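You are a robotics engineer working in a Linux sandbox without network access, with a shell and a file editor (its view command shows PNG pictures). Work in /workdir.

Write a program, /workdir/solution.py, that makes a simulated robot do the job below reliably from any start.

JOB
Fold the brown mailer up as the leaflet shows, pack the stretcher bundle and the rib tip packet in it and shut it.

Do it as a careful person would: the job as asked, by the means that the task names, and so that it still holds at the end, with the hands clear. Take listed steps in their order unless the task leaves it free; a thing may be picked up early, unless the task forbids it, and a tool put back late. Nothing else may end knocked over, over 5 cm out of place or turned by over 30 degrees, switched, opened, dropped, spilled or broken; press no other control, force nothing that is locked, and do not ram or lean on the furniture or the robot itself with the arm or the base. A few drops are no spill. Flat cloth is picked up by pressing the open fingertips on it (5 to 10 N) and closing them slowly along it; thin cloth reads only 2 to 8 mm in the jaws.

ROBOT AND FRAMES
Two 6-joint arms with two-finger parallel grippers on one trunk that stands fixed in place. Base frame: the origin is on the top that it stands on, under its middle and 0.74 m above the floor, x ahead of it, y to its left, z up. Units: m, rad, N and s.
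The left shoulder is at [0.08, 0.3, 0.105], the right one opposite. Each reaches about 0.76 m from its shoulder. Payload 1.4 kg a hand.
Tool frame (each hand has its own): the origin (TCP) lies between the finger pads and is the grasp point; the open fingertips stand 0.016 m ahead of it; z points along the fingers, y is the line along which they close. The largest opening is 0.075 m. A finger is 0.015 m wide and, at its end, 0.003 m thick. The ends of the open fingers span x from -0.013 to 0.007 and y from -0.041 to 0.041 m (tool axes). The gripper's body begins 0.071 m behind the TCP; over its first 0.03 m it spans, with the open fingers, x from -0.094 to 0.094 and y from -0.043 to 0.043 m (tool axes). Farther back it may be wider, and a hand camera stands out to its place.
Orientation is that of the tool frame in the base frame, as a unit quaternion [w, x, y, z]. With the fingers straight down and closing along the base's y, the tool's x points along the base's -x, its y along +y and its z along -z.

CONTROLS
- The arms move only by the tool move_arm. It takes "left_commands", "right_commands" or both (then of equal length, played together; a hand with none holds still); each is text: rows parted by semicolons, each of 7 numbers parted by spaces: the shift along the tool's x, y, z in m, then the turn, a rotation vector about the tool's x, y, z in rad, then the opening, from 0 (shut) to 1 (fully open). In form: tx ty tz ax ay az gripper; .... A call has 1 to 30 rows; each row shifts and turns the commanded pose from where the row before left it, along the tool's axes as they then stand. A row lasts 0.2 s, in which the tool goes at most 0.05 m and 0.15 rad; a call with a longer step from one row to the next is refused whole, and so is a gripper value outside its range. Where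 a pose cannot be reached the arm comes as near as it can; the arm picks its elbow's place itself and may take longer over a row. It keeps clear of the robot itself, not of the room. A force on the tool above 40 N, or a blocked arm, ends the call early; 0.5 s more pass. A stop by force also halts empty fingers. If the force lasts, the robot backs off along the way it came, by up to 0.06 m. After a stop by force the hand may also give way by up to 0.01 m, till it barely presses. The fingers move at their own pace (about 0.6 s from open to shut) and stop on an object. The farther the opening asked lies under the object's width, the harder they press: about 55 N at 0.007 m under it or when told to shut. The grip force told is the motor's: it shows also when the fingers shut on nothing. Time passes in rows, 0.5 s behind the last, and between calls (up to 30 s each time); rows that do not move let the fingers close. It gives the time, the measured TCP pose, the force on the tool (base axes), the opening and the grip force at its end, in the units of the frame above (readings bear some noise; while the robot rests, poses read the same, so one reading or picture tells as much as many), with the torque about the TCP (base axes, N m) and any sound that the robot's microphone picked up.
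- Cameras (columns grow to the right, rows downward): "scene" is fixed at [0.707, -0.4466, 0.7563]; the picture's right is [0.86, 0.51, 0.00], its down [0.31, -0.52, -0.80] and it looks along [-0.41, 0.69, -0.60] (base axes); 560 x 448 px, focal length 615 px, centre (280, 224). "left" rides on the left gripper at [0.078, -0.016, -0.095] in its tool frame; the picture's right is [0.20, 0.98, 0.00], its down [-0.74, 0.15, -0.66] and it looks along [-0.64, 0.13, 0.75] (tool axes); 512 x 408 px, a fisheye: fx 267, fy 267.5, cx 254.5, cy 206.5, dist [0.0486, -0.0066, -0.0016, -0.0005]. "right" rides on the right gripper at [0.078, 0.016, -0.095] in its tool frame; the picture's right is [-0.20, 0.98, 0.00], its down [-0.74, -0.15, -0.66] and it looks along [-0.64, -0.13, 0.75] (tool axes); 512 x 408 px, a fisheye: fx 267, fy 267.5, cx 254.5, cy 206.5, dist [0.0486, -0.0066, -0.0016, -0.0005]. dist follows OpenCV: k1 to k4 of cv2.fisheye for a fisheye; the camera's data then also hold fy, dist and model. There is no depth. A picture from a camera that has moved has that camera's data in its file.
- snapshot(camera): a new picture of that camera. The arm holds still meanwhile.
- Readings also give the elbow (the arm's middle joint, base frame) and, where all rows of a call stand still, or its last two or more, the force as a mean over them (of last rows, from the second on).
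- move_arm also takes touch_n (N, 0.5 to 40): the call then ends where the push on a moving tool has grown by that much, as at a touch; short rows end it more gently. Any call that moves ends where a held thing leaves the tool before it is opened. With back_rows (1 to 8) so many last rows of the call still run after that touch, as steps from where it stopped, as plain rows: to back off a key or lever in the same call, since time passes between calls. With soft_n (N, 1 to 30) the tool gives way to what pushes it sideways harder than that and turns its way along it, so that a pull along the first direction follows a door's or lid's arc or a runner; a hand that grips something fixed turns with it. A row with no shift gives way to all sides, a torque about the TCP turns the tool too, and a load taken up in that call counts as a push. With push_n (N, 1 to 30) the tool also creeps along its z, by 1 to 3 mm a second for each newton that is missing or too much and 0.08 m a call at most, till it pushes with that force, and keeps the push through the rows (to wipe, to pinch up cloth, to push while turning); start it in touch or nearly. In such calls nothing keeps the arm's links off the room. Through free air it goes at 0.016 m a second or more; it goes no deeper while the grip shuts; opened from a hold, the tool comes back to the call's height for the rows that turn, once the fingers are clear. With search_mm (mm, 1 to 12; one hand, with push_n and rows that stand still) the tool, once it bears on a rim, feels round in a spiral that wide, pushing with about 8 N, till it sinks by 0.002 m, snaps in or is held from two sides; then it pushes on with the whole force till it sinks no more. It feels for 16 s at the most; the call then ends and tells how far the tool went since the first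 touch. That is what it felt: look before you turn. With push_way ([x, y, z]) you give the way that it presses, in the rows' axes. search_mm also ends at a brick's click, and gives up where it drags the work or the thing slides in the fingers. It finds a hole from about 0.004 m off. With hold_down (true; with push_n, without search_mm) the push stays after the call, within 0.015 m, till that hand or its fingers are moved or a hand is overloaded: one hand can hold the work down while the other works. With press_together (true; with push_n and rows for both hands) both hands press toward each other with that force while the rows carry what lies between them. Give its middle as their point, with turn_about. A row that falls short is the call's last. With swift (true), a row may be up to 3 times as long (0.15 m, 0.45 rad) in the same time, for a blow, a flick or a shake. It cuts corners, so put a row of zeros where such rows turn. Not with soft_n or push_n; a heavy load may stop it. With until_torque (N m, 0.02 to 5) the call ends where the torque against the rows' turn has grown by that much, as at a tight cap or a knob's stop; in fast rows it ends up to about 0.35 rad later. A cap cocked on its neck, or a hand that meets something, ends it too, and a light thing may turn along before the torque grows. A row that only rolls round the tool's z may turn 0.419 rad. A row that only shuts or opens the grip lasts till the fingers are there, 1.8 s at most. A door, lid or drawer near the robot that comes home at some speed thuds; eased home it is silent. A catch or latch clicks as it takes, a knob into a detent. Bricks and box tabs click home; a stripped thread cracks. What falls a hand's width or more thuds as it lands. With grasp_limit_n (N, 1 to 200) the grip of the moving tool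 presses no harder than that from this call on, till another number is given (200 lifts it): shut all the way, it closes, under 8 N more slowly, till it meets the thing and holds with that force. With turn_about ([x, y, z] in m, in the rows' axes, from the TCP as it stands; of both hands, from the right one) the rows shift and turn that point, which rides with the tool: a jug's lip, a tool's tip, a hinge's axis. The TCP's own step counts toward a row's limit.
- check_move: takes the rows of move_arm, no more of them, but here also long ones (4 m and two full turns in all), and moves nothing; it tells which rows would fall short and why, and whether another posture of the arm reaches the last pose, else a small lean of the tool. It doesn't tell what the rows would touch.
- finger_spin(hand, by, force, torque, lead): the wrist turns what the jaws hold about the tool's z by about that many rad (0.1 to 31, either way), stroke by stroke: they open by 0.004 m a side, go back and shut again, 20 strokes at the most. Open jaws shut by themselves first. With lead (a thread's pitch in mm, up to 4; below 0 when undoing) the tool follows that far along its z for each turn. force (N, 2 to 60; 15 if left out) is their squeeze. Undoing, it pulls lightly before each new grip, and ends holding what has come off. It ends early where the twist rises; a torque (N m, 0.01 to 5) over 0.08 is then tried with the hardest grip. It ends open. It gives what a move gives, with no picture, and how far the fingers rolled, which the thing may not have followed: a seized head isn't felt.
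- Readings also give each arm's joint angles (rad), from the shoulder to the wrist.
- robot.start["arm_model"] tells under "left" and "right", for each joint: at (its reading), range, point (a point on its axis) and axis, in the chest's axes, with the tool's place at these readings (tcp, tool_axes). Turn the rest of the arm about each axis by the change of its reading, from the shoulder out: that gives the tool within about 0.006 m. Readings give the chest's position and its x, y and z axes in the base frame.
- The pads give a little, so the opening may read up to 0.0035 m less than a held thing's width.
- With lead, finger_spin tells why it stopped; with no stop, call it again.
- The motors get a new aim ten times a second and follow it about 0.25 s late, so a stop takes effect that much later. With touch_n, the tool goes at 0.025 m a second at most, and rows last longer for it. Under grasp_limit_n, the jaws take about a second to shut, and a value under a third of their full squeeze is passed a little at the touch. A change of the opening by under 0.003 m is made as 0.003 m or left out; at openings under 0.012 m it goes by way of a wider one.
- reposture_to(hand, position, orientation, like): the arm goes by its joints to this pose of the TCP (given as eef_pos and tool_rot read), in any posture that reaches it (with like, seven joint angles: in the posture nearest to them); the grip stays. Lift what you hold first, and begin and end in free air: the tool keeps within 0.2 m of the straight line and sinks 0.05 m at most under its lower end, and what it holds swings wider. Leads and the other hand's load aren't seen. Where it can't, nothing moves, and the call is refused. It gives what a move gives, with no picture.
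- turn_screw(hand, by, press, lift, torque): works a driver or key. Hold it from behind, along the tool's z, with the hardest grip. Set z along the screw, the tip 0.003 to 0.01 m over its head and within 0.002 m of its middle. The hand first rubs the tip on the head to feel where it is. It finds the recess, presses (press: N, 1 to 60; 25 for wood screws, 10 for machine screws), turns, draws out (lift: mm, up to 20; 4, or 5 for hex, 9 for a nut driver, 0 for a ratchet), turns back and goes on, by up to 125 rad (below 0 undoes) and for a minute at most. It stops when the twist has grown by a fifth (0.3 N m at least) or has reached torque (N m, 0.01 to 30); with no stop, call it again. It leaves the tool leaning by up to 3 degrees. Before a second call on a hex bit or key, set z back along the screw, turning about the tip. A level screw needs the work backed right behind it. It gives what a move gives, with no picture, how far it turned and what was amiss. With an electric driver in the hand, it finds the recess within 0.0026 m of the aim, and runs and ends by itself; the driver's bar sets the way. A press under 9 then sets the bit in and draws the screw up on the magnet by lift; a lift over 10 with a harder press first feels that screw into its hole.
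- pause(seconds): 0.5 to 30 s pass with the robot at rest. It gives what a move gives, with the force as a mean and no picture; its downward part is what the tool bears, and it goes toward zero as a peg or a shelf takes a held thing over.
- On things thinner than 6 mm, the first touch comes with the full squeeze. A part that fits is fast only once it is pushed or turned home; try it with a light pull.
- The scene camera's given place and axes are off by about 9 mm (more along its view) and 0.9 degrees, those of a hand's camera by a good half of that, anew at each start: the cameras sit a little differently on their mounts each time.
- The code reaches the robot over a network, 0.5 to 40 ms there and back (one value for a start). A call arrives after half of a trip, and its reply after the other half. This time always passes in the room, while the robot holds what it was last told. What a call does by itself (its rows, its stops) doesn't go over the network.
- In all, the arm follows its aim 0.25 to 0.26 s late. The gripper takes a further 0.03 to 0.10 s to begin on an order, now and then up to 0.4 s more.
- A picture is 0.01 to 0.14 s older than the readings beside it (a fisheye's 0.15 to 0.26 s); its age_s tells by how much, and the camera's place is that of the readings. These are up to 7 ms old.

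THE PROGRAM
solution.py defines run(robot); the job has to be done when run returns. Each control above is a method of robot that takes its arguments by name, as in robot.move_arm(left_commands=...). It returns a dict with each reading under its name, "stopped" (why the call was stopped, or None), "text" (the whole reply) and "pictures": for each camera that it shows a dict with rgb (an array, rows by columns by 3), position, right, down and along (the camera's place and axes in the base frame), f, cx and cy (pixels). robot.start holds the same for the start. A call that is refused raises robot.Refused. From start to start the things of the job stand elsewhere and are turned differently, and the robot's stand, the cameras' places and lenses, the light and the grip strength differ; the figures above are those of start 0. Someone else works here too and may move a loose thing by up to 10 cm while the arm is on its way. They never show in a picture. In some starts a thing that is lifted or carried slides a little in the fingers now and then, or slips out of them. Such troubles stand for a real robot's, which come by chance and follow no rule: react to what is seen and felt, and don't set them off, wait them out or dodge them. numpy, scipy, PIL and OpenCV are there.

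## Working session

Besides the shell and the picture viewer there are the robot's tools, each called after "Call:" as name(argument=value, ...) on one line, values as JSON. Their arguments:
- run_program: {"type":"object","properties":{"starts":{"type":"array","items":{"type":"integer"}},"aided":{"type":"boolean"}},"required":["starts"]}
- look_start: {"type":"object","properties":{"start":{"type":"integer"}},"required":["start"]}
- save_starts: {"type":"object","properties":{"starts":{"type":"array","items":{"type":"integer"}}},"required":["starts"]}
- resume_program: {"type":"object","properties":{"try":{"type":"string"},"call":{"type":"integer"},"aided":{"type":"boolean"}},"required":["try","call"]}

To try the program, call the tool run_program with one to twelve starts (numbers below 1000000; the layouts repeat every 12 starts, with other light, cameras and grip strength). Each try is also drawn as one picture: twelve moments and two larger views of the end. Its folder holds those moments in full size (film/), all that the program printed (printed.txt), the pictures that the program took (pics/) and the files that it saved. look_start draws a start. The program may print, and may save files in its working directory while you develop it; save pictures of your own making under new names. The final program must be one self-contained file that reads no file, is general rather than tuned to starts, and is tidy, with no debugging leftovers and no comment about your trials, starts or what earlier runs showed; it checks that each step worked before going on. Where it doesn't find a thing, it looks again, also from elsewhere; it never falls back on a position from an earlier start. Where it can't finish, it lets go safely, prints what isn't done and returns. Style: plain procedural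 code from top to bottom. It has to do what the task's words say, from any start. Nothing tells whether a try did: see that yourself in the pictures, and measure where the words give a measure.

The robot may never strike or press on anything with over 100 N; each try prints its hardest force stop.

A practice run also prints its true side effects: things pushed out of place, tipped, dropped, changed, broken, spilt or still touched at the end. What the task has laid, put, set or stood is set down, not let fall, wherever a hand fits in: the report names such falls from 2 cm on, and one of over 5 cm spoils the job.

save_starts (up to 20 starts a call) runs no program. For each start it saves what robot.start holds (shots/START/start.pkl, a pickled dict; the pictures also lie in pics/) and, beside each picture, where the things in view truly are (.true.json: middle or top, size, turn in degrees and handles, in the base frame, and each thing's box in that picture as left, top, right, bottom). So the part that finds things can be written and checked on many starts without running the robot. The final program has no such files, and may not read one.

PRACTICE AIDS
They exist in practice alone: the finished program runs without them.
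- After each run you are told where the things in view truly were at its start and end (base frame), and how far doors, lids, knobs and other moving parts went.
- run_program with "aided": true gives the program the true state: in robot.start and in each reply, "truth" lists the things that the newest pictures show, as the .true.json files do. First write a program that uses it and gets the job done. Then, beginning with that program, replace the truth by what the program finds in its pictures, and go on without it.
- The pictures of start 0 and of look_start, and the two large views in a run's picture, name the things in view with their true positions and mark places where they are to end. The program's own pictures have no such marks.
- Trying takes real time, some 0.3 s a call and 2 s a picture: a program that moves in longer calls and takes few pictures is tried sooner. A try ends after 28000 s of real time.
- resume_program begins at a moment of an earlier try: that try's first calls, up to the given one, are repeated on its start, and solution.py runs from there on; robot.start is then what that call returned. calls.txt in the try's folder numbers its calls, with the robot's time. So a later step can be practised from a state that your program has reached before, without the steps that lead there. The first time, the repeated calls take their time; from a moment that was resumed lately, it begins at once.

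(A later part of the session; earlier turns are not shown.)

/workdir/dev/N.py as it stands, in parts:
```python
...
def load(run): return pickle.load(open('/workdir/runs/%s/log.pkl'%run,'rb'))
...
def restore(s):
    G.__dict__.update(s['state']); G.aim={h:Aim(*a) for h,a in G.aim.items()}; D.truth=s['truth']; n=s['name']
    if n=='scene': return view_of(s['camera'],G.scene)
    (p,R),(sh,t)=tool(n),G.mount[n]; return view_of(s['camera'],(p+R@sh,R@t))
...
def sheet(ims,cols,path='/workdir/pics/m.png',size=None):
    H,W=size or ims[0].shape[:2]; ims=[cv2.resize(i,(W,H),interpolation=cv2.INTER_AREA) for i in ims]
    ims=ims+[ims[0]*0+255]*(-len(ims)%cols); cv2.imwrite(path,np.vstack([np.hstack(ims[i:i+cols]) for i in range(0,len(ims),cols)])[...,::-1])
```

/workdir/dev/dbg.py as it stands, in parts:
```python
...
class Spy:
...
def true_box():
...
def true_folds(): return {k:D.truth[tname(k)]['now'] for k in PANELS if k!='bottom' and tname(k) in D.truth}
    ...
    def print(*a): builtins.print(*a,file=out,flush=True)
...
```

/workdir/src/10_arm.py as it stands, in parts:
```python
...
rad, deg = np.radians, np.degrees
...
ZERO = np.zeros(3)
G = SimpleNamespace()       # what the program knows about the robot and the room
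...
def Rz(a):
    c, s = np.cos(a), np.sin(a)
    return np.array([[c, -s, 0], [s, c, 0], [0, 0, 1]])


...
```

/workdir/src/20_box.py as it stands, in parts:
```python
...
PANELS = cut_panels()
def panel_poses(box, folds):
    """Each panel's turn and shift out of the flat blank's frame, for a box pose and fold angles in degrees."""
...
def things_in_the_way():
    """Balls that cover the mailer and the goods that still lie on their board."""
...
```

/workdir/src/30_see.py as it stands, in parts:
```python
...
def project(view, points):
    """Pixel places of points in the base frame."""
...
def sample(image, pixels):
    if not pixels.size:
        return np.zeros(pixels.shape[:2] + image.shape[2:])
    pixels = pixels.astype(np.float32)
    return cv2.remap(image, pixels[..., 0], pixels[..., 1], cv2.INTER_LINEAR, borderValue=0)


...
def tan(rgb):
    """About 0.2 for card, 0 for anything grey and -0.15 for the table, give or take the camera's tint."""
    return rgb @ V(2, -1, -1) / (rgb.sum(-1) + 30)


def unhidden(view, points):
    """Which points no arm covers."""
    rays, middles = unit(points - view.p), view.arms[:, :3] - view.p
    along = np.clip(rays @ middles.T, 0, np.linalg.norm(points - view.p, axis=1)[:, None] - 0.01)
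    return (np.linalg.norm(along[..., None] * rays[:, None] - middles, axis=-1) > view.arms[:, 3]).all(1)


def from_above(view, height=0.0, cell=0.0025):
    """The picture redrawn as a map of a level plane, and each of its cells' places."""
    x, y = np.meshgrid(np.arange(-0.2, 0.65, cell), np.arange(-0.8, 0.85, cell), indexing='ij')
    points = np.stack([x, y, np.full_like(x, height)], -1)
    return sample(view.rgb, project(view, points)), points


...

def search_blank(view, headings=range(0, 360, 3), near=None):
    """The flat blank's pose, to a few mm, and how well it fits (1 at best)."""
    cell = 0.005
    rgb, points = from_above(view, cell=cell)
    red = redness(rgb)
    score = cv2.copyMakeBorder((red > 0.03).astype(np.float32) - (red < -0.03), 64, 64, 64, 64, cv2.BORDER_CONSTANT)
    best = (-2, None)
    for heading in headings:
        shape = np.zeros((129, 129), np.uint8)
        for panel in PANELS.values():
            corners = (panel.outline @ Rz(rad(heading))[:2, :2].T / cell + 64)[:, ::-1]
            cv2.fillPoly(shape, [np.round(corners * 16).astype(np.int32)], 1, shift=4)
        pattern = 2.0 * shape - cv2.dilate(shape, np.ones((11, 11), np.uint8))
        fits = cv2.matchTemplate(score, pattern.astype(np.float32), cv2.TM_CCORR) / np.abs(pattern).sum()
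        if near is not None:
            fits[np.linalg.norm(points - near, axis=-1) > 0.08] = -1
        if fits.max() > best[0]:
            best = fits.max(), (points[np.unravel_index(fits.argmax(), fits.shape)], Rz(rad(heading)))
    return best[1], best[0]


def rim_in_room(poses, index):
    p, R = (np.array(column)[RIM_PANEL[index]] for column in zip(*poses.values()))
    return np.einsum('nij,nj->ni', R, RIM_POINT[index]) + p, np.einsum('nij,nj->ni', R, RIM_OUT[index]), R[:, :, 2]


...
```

```bash
cd /workdir; ls runs | tail -8; cat runs/071*/log.txt; cat runs/072*/log.txt; nproc; cat dev/N.py dev/dry.py dev/v4.py
```

```text
066_start5
067_start5
068_start5
069_start5
070_start14
070_start18
071_start18
072_start18
102 front taken box 280,143,0 th 3 |fw=78 Lfe=-5 Rfe=-5 | r tip [63 68 39] err [1 0 7] 1deg w2.5
103 at box 287,150,0 th 4 |fw=143 Lfe=-10 Rfe=-10 | r tip [22 64 24] err [-2  3  4] 2deg w2.8
104 held box 287,150,0 th 4 |fw=145 Lfe=-19 Rfe=-19 | r tip [21 64 22] err [-3  3  3] 1deg w2.5
144.9
rest 86.2
109 at box 291,151,0 th 6 |Lfe=-13 Rfe=-13 | r tip [21 67 23] err [-2  3  4] 2deg w2.5
  ! 110 stopped stopped in row 3 (right hand): the arm was blocked; the commanded pose is now the measured one
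                        ~~~~^^
  File "solution.py", line 1653, in overfold
    if extra: go(h, on_front(h, 146, 60, 38, press=2+spring(146)/0.1+extra/0.035, moment=spring(146)),step=0.01); st('hard',h)
              ~~^^^^^^^^^^^^^^^^^^^^^^^^^^^^^^^^^^^^^^^^^^^^^^^^^^^^^^^^^^^^^^^^^^^^^^^^^^^^^^^^^^^^^^^^^^^^^^^^
  File "solution.py", line 258, in go
    return move(step, options, **{h: aims})
  File "solution.py", line 254, in move
    return play(tracks, **options)
  File "solution.py", line 239, in play
    raise Failed('a move ended early: %s' % trouble)
<run_path>.Failed: a move ended early: stopped in row 3 (right hand): the arm was blocked; the commanded pose is now the measured one

110 FAILED box 292,152,2 th 6 pitch -1 roll 0 |fw=144 Lfe=-20 Rfe=-20 | l tip [-10 372 114] err [0 0 0] 0deg w0.0 | r tip [21 67 25] err [0 0 0] 0deg w2.5
171 over o90.4 t29.7? i2.8 edge 64.0 121.2 fw 77.8 bw 84.3 ears 91 90 tip [   7 -102   79] w62.3 g0 Fz1
172 roll o90.3 t29.7? i6.1 edge 61.3 119.3 fw 77.8 bw 84.3 ears 91 90 tip [  6 -96  75] w58.3 g0 Fz2
173 roll o90.4 t29.7? i7.7 edge 59.8 118.2 fw 77.8 bw 84.3 ears 93 90 tip [  5 -91  69] w55.5 g1 Fz1
174 roll o90.5 t29.7? i11.0 edge 56.9 115.9 fw 77.9 bw 84.3 ears 94 91 tip [  6 -89  65] w51.5 g0 Fz1
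175 roll o90.5 t29.7? i12.4 edge 55.8 114.9 fw 78.0 bw 84.3 ears 96 92 tip [  8 -88  64] w48.4 g0 Fz0
176 roll o90.5 t29.7? i21.0 edge 49.6 108.3 fw 78.3 bw 84.3 ears 98 91 tip [  9 -86  58] w45.3 g0 Fz2
177 roll o90.8 t29.7? i31.7 edge 42.9 98.6 fw 78.6 bw 84.3 ears 100 96 tip [  9 -83  53] w42.5 g0 Fz2
178 roll o90.8 t29.7? i46.7 edge 37.5 83.9 fw 78.6 bw 84.3 ears 98 96 tip [  7 -82  46] w42.5 g1 Fz2
179 roll o90.5 t29.7? i58.7 edge 36.3 71.7 fw 78.6 bw 84.3 ears 96 92 tip [  7 -84  41] w39.4 g0 Fz2
180 roll o90.5 t29.7? i66.2 edge 36.7 63.8 fw 78.6 bw 84.3 ears 96 92 tip [  7 -85  38] w36.6 g1 Fz4
181 roll o90.5 t29.7? i75.9 edge 38.7 53.8 fw 78.7 bw 84.4 ears 95 92 tip [  7 -86  32] w34.1 g2 Fz4
182 roll o90.4 t29.7? i87.1 edge 43.1 43.0 fw 78.9 bw 84.4 ears 94 91 tip [  7 -90  31] w27.3 g2 Fz3
183 roll o90.5 t29.7? i97.4 edge 48.9 33.8 fw 79.0 bw 84.4 ears 93 92 tip [  8 -93  31] w20.8 g3 Fz3
184 roll o90.2 t29.7? i110.8 edge 58.8 23.9 fw 79.3 bw 84.4 ears 91 90 tip [  7 -97  31] w12.7 g9 Fz3
185 roll o90.3 t29.7? i118.0 edge 64.9 19.4 fw 79.9 bw 84.4 ears 90 90 tip [  6 -98  31] w8.4 g50 Fz3
186 13 o90.3 t29.7? i118.1 edge 65.0 19.4 fw 80.3 bw 84.4 ears 90 90 tip [  6 -98  31] w8.7 g17 Fz3
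187 rub 5 o90.4 t29.7? i118.0 edge 64.9 19.4 fw 80.5 bw 84.4 ears 90 90 tip [  7 -99  29] w8.7 g15 Fz7
188 rub 10 o90.4 t29.7? i117.9 edge 64.8 19.4 fw 80.7 bw 84.4 ears 90 90 tip [  8 -99  29] w8.7 g16 Fz11
189 rub 15 o90.4 t29.7? i117.9 edge 64.8 19.4 fw 80.8 bw 84.4 ears 90 90 tip [  8 -99  29] w8.7 g16 Fz15
190 rub 20 o90.4 t29.7? i117.8 edge 64.7 19.5 fw 80.8 bw 84.4 ears 90 90 tip [  9 -99  28] w8.7 g16 Fz18
191 rub 25 o90.4 t29.7? i117.4 edge 64.4 19.7 fw 80.9 bw 84.5 ears 90 90 tip [   9 -100   24] w9.0 g14 Fz21
192 rub 30 o90.3 t29.7? i117.2 edge 64.2 19.9 fw 80.9 bw 84.5 ears 90 90 tip [   9 -100   23] w9.0 g14 Fz24
192 == slow_roll done box 282,30,0 th -26 |fw=81 bw=84 Lfe=-5? Lbe=-3 Rfe=90 Rbe=90 Row=90 Rwt=30? Riw=117
2
import glob,json,pickle
for _f in sorted(glob.glob('/workdir/src/[1-8]*.py'))+['/workdir/dev/dbg.py']: exec(compile(open(_f).read(),_f,'exec'))
def load(run): return pickle.load(open('/workdir/runs/%s/log.pkl'%run,'rb'))
G.goods={}
def restore(s):
    G.__dict__.update(s['state']); G.aim={h:Aim(*a) for h,a in G.aim.items()}; D.truth=s['truth']; n=s['name']
    if n=='scene': return view_of(s['camera'],G.scene)
    (p,R),(sh,t)=tool(n),G.mount[n]; return view_of(s['camera'],(p+R@sh,R@t))
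def overlay(view,box,folds,scale=1,col=(255,0,255),im=None):
    if im is None: im=cv2.resize(view.camera['rgb'],None,fx=scale,fy=scale,interpolation=cv2.INTER_CUBIC)
    for k,(p,R) in panel_poses(box,folds).items():
        o=PANELS[k].outline; pts=np.vstack([np.linspace(a,b,12) for a,b in zip(o,np.roll(o,-1,0))])
        uv=(project(view,np.column_stack([pts,np.full(len(pts),CARD/2)])@R.T+p)+0.5)*scale-0.5
        for a,b in zip(uv[:-1],uv[1:]):
            if max(np.abs(a).max(),np.abs(b).max())<700*scale: cv2.line(im,tuple((a*16).astype(int)),tuple((b*16).astype(int)),col,1,cv2.LINE_AA,4)
    return im
def sheet(ims,cols,path='/workdir/pics/m.png',size=None):
    H,W=size or ims[0].shape[:2]; ims=[cv2.resize(i,(W,H),interpolation=cv2.INTER_AREA) for i in ims]
    ims=ims+[ims[0]*0+255]*(-len(ims)%cols); cv2.imwrite(path,np.vstack([np.hstack(ims[i:i+cols]) for i in range(0,len(ims),cols)])[...,::-1])
"""dry run of the steps on each layout: reach, arm-arm gap, gap to the goods board"""
import sys
from N import *
import N
LAY={0:(.39,.257,.204,52,(.125,.55,-177),(.268,.552,94)),1:(.295,.209,-.174,92,(.059,.146,-179),(.202,.144,92)),2:(.34,.21,.158,59,(.123,.602,104),(.154,.462,15)),
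3:(.35,.202,.228,82,(.144,.534,-124),(.228,.649,147)),4:(.373,.231,.214,75,(.092,.596,126),(.172,.478,37)),5:(.308,.166,.118,87,(.071,.634,77),(.034,.496,-12)),
6:(.358,.213,.127,96,(.155,.599,43),(.048,.504,-46)),7:(.358,.179,.129,113,(.109,.504,-178),(.252,.505,93)),8:(.423,.236,.198,77,(.196,.577,160),(.329,.523,71)),
9:(.388,.242,.159,69,(.211,.468,-124),(.296,.584,147)),10:(.345,.238,-.134,110,(.125,.153,-172),(.267,.168,99)),11:(.338,.242,.194,78,(.154,.603,115),(.21,.471,26))}
REC=[]
def play(tracks,**o):
    for aims in zip(*tracks.values()):
        for h,a in zip(tracks,aims):
            G.aim[h]=a._replace(grip=None); G.grip[h]=G.grip[h] if a.grip is None else a.grip
        REC.append((D.tag,sys._getframe(1).f_code.co_name if sys._getframe(1).f_code.co_name not in('move',) else sys._getframe(3).f_code.co_name,tuple(tracks),dict(G.aim),dict(G.grip),G.box,dict(G.folds)))
    G.heard+='click'
    return True
def swing(h,aim,load=0): play({h:[aim]})
N.play=play; N.swing=swing; N.tool=lambda h:G.aim[h][:2]; N.width=lambda h:0.075*G.grip[h]; N.observe=lambda *a,**k:None; N.look=lambda n:None; N.st=lambda *a:None; N.print=lambda *a,**k:None
def board(k):
    b,p=LAY[k][4:]; B=Rz(rad(b[2])); c=V(b[0],b[1],0)-0.045*B[:,0]-V(0.01,0,0); return c,B
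def setup(k):
    e,x,y,yaw,b,p=LAY[k]; G.edge=e-0.012; G.box=(V(x-0.01,y,0),Rz(rad(yaw-90))); G.folds={}; G.first='right' if y>0 else 'left'; G.heard=''
    G.offset={h:np.zeros(6) for h in SIDE}; G.aim={h:parked(h) for h in SIDE}; G.grip={h:1.0 for h in SIDE}
    G.goods={'stretcher bundle':(V(b[0]-.01,b[1],.018),Rz(rad(b[2]))),'rib tip packet':(V(p[0]-.01,p[1],.019),Rz(rad(p[2]+90)))}
    REC.clear()
def board_balls(k,goods):
    c,B=board(k); g=np.stack(np.meshgrid(np.linspace(-.13,.13,27),np.linspace(-.05,.05,11),0.004),-1).reshape(-1,3)
    out=[np.column_stack([c+g@B.T,np.full(len(g),.005)])]
    for n,(p,R) in goods.items():
        s=GOODS[n].size; g=np.stack(np.meshgrid(np.linspace(-s[0]/2+.005,s[0]/2-.005,14),np.linspace(-s[1]/2+.005,s[1]/2-.005,4),.004),-1).reshape(-1,3)
        out.append(np.column_stack([p+g@R.T,np.full(len(g),.005)]))
    return np.vstack(out)
def run_layout(k,steps=None,detail=False):
    setup(k); goods=dict(G.goods)
    for step in steps or STEPS:
        n=D.tag=step.__name__
        if n=='find_goods':
            if hasattr(N,'plan_places'): N.plan_places()
            continue
        if n=='drag_to_edge': G.box=N.edge_place(); REC.append((n,n,(),dict(G.aim),dict(G.grip),G.box,{})); continue
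        if n=='pack_goods':
            for name in GOODS:
                h,pose,hold,way=best_grip(name)
                for a in (gripping(pose,*hold,.6),gripping(packed_pose(name,way),*hold)): play({h:[shifted(a,0.085*Z),a]})
                swing(h,parked(h))
            G.goods={}; continue
        if n=='tilt_and_back': G.folds['back']=0
        try: step()
        except Failed as e: print('fail',n,e)
    out={}
    for tag,fn,hands,aims,grips,box,folds in REC:
        o=out.setdefault(tag,[(9,''),(9,''),(9,''),9]); G.box,G.folds=box,folds
        packed=[s.__name__ for s in STEPS].index(tag)>=[s.__name__ for s in STEPS].index('pack_goods')
        bb=board_balls(k,{} if packed else goods)
        for h in hands:
            o[0]=min(o[0],(room(h,aims[h]),h[0]+':'+fn))
            if tag!='pack_goods':
                e=G.edge; G.edge=-9; o[2]=min(o[2],(clearance(h,ik(h,aims[h].p,aims[h].R)[0],grips[h],bb),h[0]+':'+fn)); G.edge=e
        o[1]=min(o[1],(apart(aims['left'],aims['right']),fn))
        P=panel_poses(box,folds); pts=rim_in_room(P,slice(None))[0]
        if not detail or 1: o[3]=min(o[3],(cdist(pts[::3],bb[:,:3]).min()-0.0065))
    return out
if __name__=='__main__':
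    for k in map(int,sys.argv[2:]):
        lim=float(sys.argv[1]); s=''
        for tag,o in run_layout(k).items():
            t=' '.join('%s %.0f(%s)'%(n,1000*v[0],v[1]) for n,v in zip(('room','apart','hand-board'),o[:3]) if 1000*v[0]<lim*(1 if n=='room' else 0.6))+(' box-board %.0f'%(1000*o[3]) if 1000*o[3]<lim*.6 else '')
            if t: s+='\n   '+tag+': '+t
        print('layout',k,'edge',LAY[k][0],s)
from N import *
import sys,time
rng=np.random.default_rng(0); ims=[]
for run in sys.argv[1:]:
  for s in load(run)['shots']:
    if s['obs'] and s['obs'][0]=='hover':
        out=[]; h=s['name']
        for k in range(4):
            v=restore(s); box=G.box if k==0 else (G.box[0]+rng.normal(size=3)*[.004,.004,0],Rz(rad(rng.normal()*1.5))@G.box[1])
            loose={n:3 for n in PANELS if n!='bottom'}; folds={n:G.folds.get(n,0)+rng.normal()*2*(k>0)*(G.folds.get(n,0)>20) for n in loose}
            t=time.time(); f=fit_mailer(v,box,folds,NEAR,loose,(30,22,15,10,6,4,3),h); t=time.time()-t
            if not f.support: out.append(V(99,99,99)); continue
            # where the fingertip is on the box: new minus old
            p,R=fk(h,read_joints(h)+G.offset[h]+f.offset); p0,R0=tool(h); tip=V(0,0,.06)
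            out.append(1000*(f.box[1].T@(p+R@tip-f.box[0])-G.box[1].T@(p0+R0@tip-G.box[0])))
            if k==0: f0=f; im=overlay(v,f.box,f.folds); cv2.putText(im,'%d %s'%(s['n'],s['obs'][1]),(5,20),0,0.7,(255,255,0),2); ims.append(im)
        out=np.array(out); print(s['n'],s['obs'][1],f0.support,f0.traced,'tip shift',out[0].round(1),'scatter',np.abs(out[1:]-out[0]).max(0).round(1),'dq',deg(f0.offset).round(1),'%.1fs'%t)
sheet(ims[:12],4,size=(306,384))
```

```bash
cd /workdir; cat runs/070_start18/log.txt; cat runs/070_start18/calls.txt | awk 'NR%8==0' | cut -c1-90
```

```text
46 == calibrate done box 213,127,0 th 6 |
   est err mm [-2.2 -0.9  0. ] deg [ 0.   0.  -0.6]
edge 0.36 right [[1.3, -0.5, 1.4, -1.8, 0.6, -1.4], [-0.4, 0.9, 0.2, 1.2, 0.9, -0.1]]
46 == info done box 211,126,0 th 6 |
51 == find_goods done box 211,126,0 th 6 |
drag 0.11 52.6
54 pressed box 211,126,0 th 6 | | l tip [-79  29   2] err [ 6 -2 -1] 2deg w0.0 | r tip [   0 -207    2] err [ 2 -7 -1] 2deg w0.0
55 drag box 232,139,0 th -2 | | l tip [-63  32   1] err [ 4 -1 -2] 1deg w0.0 | r tip [  -9 -203    3] err [8 3 0] 1deg w0.0
56 drag box 254,151,0 th -11 | | l tip [-48  39   1] err [ 1  0 -2] 1deg w0.0 | r tip [ -26 -204    3] err [1 1 0] 1deg w0.0
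57 drag box 272,160,0 th -20 | | l tip [-32  49   1] err [ 0  2 -2] 1deg w0.0 | r tip [ -33 -204    4] err [-4 -5  1] 1deg w0.0
58 drag box 285,167,0 th -25 | | l tip [-25  52   1] err [-1  2 -2] 1deg w0.0 | r tip [ -36 -203    4] err [-4 -8  1] 2deg w0.0
59 drag box 285,167,0 th -25 | | l tip [-24  52   1] err [ 0  2 -2] 1deg w0.0 | r tip [ -36 -203    4] err [-3 -8  1] 2deg w0.0
drag 0.043 20.5
66 pressed box 285,167,0 th -25 | | l tip [-78  79   1] err [ 3  2 -2] 1deg w0.0 | r tip [  -3 -203    3] err [ 1 -2  0] 1deg w0.0
67 drag box 293,163,0 th -30 | | l tip [-69  80   1] err [ 7  3 -2] 2deg w0.0 | r tip [  -6 -203    3] err [-2  0  0] 0deg w0.0
68 drag box 298,160,0 th -33 | | l tip [-65  81   1] err [ 0  1 -2] 0deg w0.0 | r tip [  -7 -202    3] err [1 0 0] 0deg w0.0
69 drag box 303,157,0 th -37 | | l tip [-60  82   1] err [-3  0 -2] 0deg w0.0 | r tip [  -8 -203    3] err [-1 -1  0] 0deg w0.0
70 drag box 308,154,0 th -39 | | l tip [-56  84   1] err [-1  1 -2] 0deg w0.0 | r tip [ -11 -203    4] err [-1 -2  1] 1deg w0.0
71 drag box 309,154,0 th -39 | | l tip [-54  84   1] err [ 1  2 -2] 1deg w0.0 | r tip [ -12 -203    4] err [-1 -1  1] 1deg w0.0
drag 0.016 6.6
78 pressed box 309,154,0 th -39 | | l tip [-172  118    1] err [ 1  3 -1] 0deg w0.0 | r tip [  -2 -204    3] err [ 2 -2  0] 1deg w0.0
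79 drag box 311,152,0 th -41 | | l tip [-170  118    1] err [ 1  3 -2] 1deg w0.0 | r tip [  -2 -204    3] err [ 0 -2  0] 0deg w0.0
80 drag box 314,150,0 th -42 | | l tip [-168  120    1] err [ 0  2 -2] 1deg w0.0 | r tip [  -3 -205    3] err [ 0 -2  0] 0deg w0.0
81 drag box 316,148,0 th -43 | | l tip [-165  122    1] err [ 0  2 -2] 1deg w0.0 | r tip [  -5 -204    3] err [ 0 -2  0] 0deg w0.0
82 drag box 318,146,0 th -44 | | l tip [-166  122    1] err [ 0  2 -2] 1deg w0.0 | r tip [  -6 -204    3] err [ 0 -2  0] 0deg w0.0
83 drag box 318,146,0 th -45 | | l tip [-167  120    1] err [ 0  3 -2] 1deg w0.0 | r tip [  -2 -204    3] err [-1 -1  0] 0deg w0.0
drag 0.005 1.6
87 == drag_to_edge done box 318,146,0 th -45 |
90 at edge box 318,146,0 th -45 | | r tip [88 63  7] err [ 1 -2  5] 1deg w34.1
91 pinched box 319,146,8 th -45 pitch -1 roll -2 |fw=-2 | r tip [88 63 -2] err [ 1 -1  2] 1deg w2.5
92 fold box 318,146,0 th -45 |fw=38 | r tip [81 63 19] err [ 2 -1 -3] 2deg w2.5
93 fold box 317,139,0 th -11 |fw=99 | r tip [45 65 35] err [23  0  3] 4deg w2.5
94 fold box 296,139,5 th -1 pitch -5 roll 0 |fw=144 bw=5 Lfe=-13 Rfe=-13 | r tip [19 64 21] err [ 8 -4  9] 3deg w2.8
   see: err [1 0 0] [ 0  0 -1] fw-15 Lfe+5 Rfe+5
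99 == fold_front done box 280,144,0 th 2 |fw=78 Lfe=-5 Rfe=-5?
103 front taken box 281,143,0 th 3 | | l tip [61 -2 34] err [1 3 4] 1deg w2.5
104 raised box 310,150,52 th 13 pitch 0 roll -20 |Low=6 Lwt=7 Liw=6 | l tip [63 -1 33] err [ 0  6 -4] 2deg w2.5
   see: err [ 2  1 -1] [ 0  0 -1] Low+6 Lwt-7 Liw-6
109 at ear box 313,153,52 th 13 pitch -1 roll -20 | | r tip [ -96 -114   -3] err [-3 -2 -4] 1deg w37.5
110 pinched box 314,153,50 th 13 pitch -2 roll -19 |Lfe=-7 Rbe=2 | r tip [ -96 -113    3] err [-2 -1 -3] 0deg w2.2
111 down box 296,130,0 th 7 |fw=82 bw=51 Lfe=-5 Rlw=2 | r tip [ -81 -112   35] err [-2  2  3] 1deg w2.2 | l tip [57 -3 34] err [4 5 4] 2deg w2.5
115 alone box 295,130,0 th 7 |fw=78 | r tip [ -82 -113   33] err [-4  1  2] 1deg w2.2
116 fold box 293,130,0 th 5 |bw=98 Rbe=5 Rlw=4 | r tip [ -49 -114   38] err [-4  2  1] 2deg w2.2
117 fold box 294,133,6 th 10 pitch 5 roll 1 |bw=143 l=-2 Rbe=-13 Rlw=-8 | r tip [ -28 -113   21] err [5 1 8] 5deg w2.2
   see: err [ 1 -1  0] [ 0  0 -1] l+4 Lbe+3 Low+6 Lwt+6 Liw+5
123 == tilt_and_back done box 284,135,0 th 12 |fw=77 bw=74 Lfe=-5 Lbe=-2 Rfe=-5?
127 front taken box 286,134,0 th 13 | | l tip [62 45 34] err [2 2 3] 0deg w2.5
   see: err [ 0 -1  0] [ 0  0 -1] 
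132 at ear box 270,89,0 th 11 |fw=82 | r tip [  81 -134   36] err [ 1 -1  8] 1deg w0.0
133 ear box 270,89,0 th 11 |Rfe=106 | r tip [ 26 -96  30] err [2 5 2] 1deg w0.0
134 ear box 275,88,0 th 13 |bw=72 Rfe=172 | r tip [ 53 -64  40] err [10  0 12] 4deg w0.0
   see: err [ 0 -1  0] [0 0 0] Rfe-6
139 at ear box 274,88,0 th 13 |bw=70 Rfe=91 Rbe=-3 | r tip [ -87 -144   29] err [ -5 -10   6] 1deg w0.0
140 ear box 274,88,0 th 13 |bw=77 Rbe=95 | r tip [ -29 -100   26] err [-3  2  3] 1deg w0.0
141 ear box 274,88,0 th 12 |bw=47 Rbe=171 | r tip [-72 -69  24] err [-20  -3   1] 5deg w0.0
   see: err [0 0 0] [0 0 0] 
   see: err [0 0 0] [ 0  0 -1] 
146 == first_ears done box 274,87,0 th 13 |fw=82 bw=55 Lfe=-5 Lbe=-2 Rfe=91 Rbe=88
149 rolled box 274,91,28 th 14 pitch -2 roll -11 |fw=79 Low=5 Lwt=3 | l tip [61 47 35] err [ 1  2 -3] 2deg w2.5
151 level box 272,86,0 th 13 |bw=57 Row=12 Rwt=8 Riw=8 | r tip [   7 -199   15] err [-1 -2 -3] 1deg w0.0 | l tip [59 48 34] err [-2  5  3] 1deg w2.8
153 up box 272,86,0 th 13 |fw=87 Rfe=96 Rbe=92 Row=91 Rwt=23 Riw=13 | r tip [   4 -104   73] err [-3 -5 -2] 1deg w61.7
154 curl box 272,86,0 th 13 |Rbe=96 Rwt=61 | r tip [  5 -88  63] err [-3 -5 -1] 0deg w50.2
   see: err [-2  7  0] [0 0 0] fw-5 Row-7
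157 == first_flap done box 272,85,0 th 13 |fw=87 bw=58 Lfe=-5 Rfe=91 Rbe=88 Row=48 Rwt=30?
   see: err [-1 -1  0] [ 0  0 -1] fw+3
166 at ear box 284,29,0 th -24 |fw=78 bw=60 | l tip [-70 117  31] err [0 2 1] 1deg w37.5
168 square box 283,27,3 th -25 |bw=85 | l tip [-58 118  34] err [-1  2 -1] 1deg w2.2
   see: err [ 0  5 -3] [ 1  0 -2] 
169 == square_back done box 283,27,3 th -25 |fw=78 bw=85 Lfe=-5 Lbe=-2 Rfe=91 Rbe=88 Row=48? Rwt=30?
172 over box 284,27,2 th -25 |Rbe=90 Row=90 Rwt=37 | r tip [  4 -98  81] err [3 1 2] 1deg w62.3
173 rolled in box 282,28,0 th -25 |Lbe=-2 Rwt=68 Riw=112 | r tip [  4 -98  38] err [-1 -2  7] 1deg w8.7
174 squeezed box 282,28,0 th -25 | | r tip [  4 -98  38] err [-1 -2  7] 1deg w8.7
176 rubbed box 283,28,0 th -25 |fw=80 Rwt=61 Riw=119 | r tip [   6 -100   21] err [  2  -4 -10] 2deg w9.0
178 eased box 283,27,0 th -25 |Rwt=58 Riw=121 | r tip [  4 -99  24] err [ 1 -4 -7] 1deg w9.3
179 opened box 283,27,0 th -25 |Rwt=54 Riw=114 | r tip [  5 -98  24] err [ 1 -3 -7] 1deg w22.3
182 touch box 285,27,0 th -24 |Rfe=87 Rbe=88 Row=50 Rwt=41 Riw=76 | r tip [  3 -97  69] err [-2  1  4] 0deg w0.0
183 press box 285,27,0 th -24 |Rfe=115 Row=60 | r tip [  4 -86  63] err [-1 12 -4] 3deg w0.0
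184 press box 285,27,0 th -24 |Rfe=124 Row=64 | r tip [  4 -83  61] err [-1 15 -6] 3deg w0.0
185 press box 285,27,0 th -24 |fw=88 Rfe=145 Row=70 | r tip [  3 -78  56] err [ -1  20 -11] 4deg w0.0
Traceback (most recent call last):
  File "solution.py", line 1622, in practice
    D.tag=getattr(step,'__name__',''); step()
                                       ~~~~^^
  File "solution.py", line 1202, in first_side
    lock_side(h)
    ~~~~~~~~~^^^
  File "solution.py", line 1143, in lock_side
    raise Failed('the side wall did not click home')
<run_path>.Failed: the side wall did not click home

186 FAILED box 285,27,0 th -24 |fw=88? bw=85? Lfe=-5? Rfe=91 Rbe=88 Row=52 Rwt=38 Riw=69 | l tip [-58 118  35] err [0 1 0] 1deg w2.2 | r tip [   1 -101   92] err [-3 -2 -7] 1deg w0.0
8 20.9 s move_arm
16 37.3 s pause
24 57.8 s move_arm
32 76.7 s snapshot
40 93.2 s pause
48 104.0 s move_arm
56 118.5 s move_arm
64 138.1 s move_arm
72 150.1 s move_arm
80 173.5 s move_arm
88 191.6 s move_arm
96 214.9 s move_arm
104 233.8 s move_arm
112 256.0 s move_arm
120 281.4 s move_arm
128 298.7 s move_arm
136 312.1 s snapshot
144 328.0 s move_arm
152 341.4 s move_arm
160 357.7 s move_arm
168 373.0 s move_arm
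176 389.4 s move_arm
184 402.1 s move_arm
```

```bash
cd /workdir/dev; cat > v7.py <<'E'
from N import *
ims=[]
for run,idx in (('070_start18',(-1,)),('070_start14',(-1,)),('069_start5',(-1,)),('063_start5',(-1,))):
    S=[s for s in load(run)['shots'] if s['name']=='scene']
    for i in idx: ims.append(S[i]['camera']['rgb'])
for k in (25,34):
    ims.append(pickle.load(open('/workdir/shots/%d/start.pkl'%k,'rb'))['pictures']['scene']['rgb'])
sheet(ims,3)
E
python3 v7.py
```

```text
(no output)
```

View /workdir/pics/m.png

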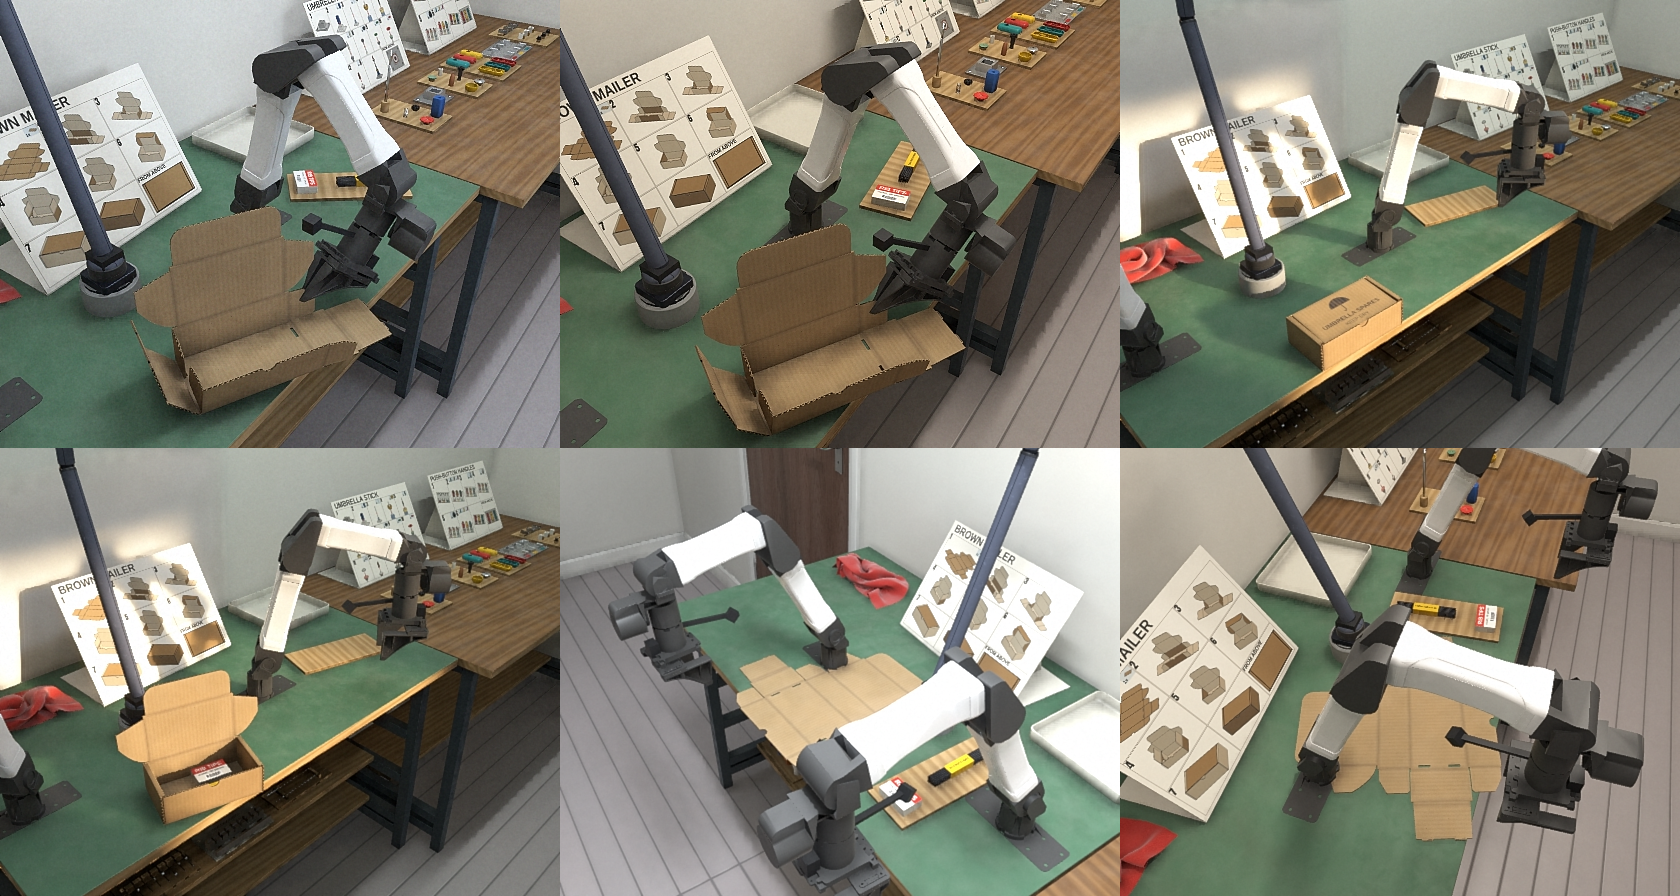

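```bash
cd /workdir; cp -r src /workdir/dev/src_070; python3 - <<'E'
s=open('src/30_see.py').read()
a=s.index('def search_blank'); b=s.index('def rim_in_room')
s=s[:a]+'''def shows_card(view, rgb, points):
    """1 where colours seen at some points are those of card, -1 where they are not, 0 where the camera can't tell."""
    clear = unhidden(view, points.reshape(-1, 3)).reshape(points.shape[:-1]) & (rgb.sum(-1) > 25)
    return np.float32(np.clip((tan(rgb) - G.tint.get(view.camera['f'], 0.2) + 0.1) / 0.03, -1, 1) * clear)


def search_mailer(view, folds, headings=range(0, 360, 3), near=None, reach=0.08):
    """The mailer's pose on the table, to a few mm, and how well it fits (1 at best)."""
    cell, half = 0.005, 90
    rgb, points = from_above(view, cell=cell)
    score = cv2.copyMakeBorder(shows_card(view, rgb, points), half, half, half, half, cv2.BORDER_CONSTANT)
    eye, best = view.p - (ZERO if near is None else near), (-2, None)
    for heading in headings:
        shape = np.zeros((2 * half + 1,) * 2, np.uint8)
        for name, (p, R) in panel_poses((ZERO, Rz(rad(heading))), folds).items():
            corners = p + PANELS[name].outline @ R.T[:2]
            shadow = eye + (corners - eye) * eye[2] / np.maximum(eye[2] - corners[:, 2:], 0.02)
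            cv2.fillPoly(shape, [np.int32(np.round((shadow[:, 1::-1] / cell + half) * 16))], 1, shift=4)
        pattern = 2.0 * shape - cv2.dilate(shape, np.ones((11, 11), np.uint8))
        fits = cv2.matchTemplate(score, pattern.astype(np.float32), cv2.TM_CCORR) / np.abs(pattern).sum()
        if near is not None:
            fits[np.linalg.norm(points - near, axis=-1) > reach] = -1
        if fits.max() > best[0]:
            best = fits.max(), (points[np.unravel_index(fits.argmax(), fits.shape)], Rz(rad(heading)))
    return best[1], best[0]


'''+s[b:]
open('/workdir/dev/see_tmp.py','w').write(s)
E
cd dev; cat > v8.py <<'E'
from N import *
# tan of card / table / floor per camera
for run in ('070_start14','070_start18','069_start5','063_start5','061_start13','061_start17','061_start20','061_start22'):
    seen={}
    for s in load(run)['shots']:
        if not s['state'].get('box') or s['state'].get('scene') is None: continue
        v=restore(s); box,folds=true_box(),true_folds()
        pts=things_in_the_way()[1:,:3] if 0 else None
        G.box,G.folds,G.goods=box,folds,{}
        pts=things_in_the_way()[1:,:3]; pts=pts[unhidden(v,pts)]
        rgb=sample(v.rgb,project(v,pts[None]))[0]; rgb=rgb[rgb.sum(1)>25]
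        if len(rgb)>50: seen.setdefault(s['name'],[]).append(np.percentile(tan(rgb),[10,50,90]))
    print(run,{k:(np.min(x,0).round(2).tolist(),np.max(x,0).round(2).tolist()) for k,x in seen.items()})
E
python3 v8.py; ls ../runs | grep -E '^0(1[6-9]|2[0-1]|61)' | tr '\n' ' '
```

```text
070_start14 {'scene': ([0.12, 0.23, 0.23], [0.22, 0.25, 0.3]), 'right': ([0.04, 0.2, 0.21], [0.19, 0.23, 0.3]), 'left': ([0.18, 0.2, 0.24], [0.19, 0.21, 0.25])}
070_start18 {'scene': ([0.12, 0.15, 0.16], [0.14, 0.18, 0.22]), 'right': ([-0.0, 0.17, 0.18], [0.18, 0.2, 0.27]), 'left': ([0.15, 0.17, 0.22], [0.17, 0.18, 0.24])}
069_start5 {'scene': ([0.2, 0.27, 0.32], [0.2, 0.27, 0.32])}
063_start5 {'scene': ([0.21, 0.29, 0.33], [0.22, 0.29, 0.33]), 'left': ([0.07, 0.29, 0.35], [0.25, 0.32, 0.45])}
061_start13 {}
061_start17 {}
061_start20 {}
061_start22 {}
016_start20 016_start6 017_start1 018_start1 019_start5 020_start5 021_start5 061_start13 061_start17 061_start20 061_start22 
```

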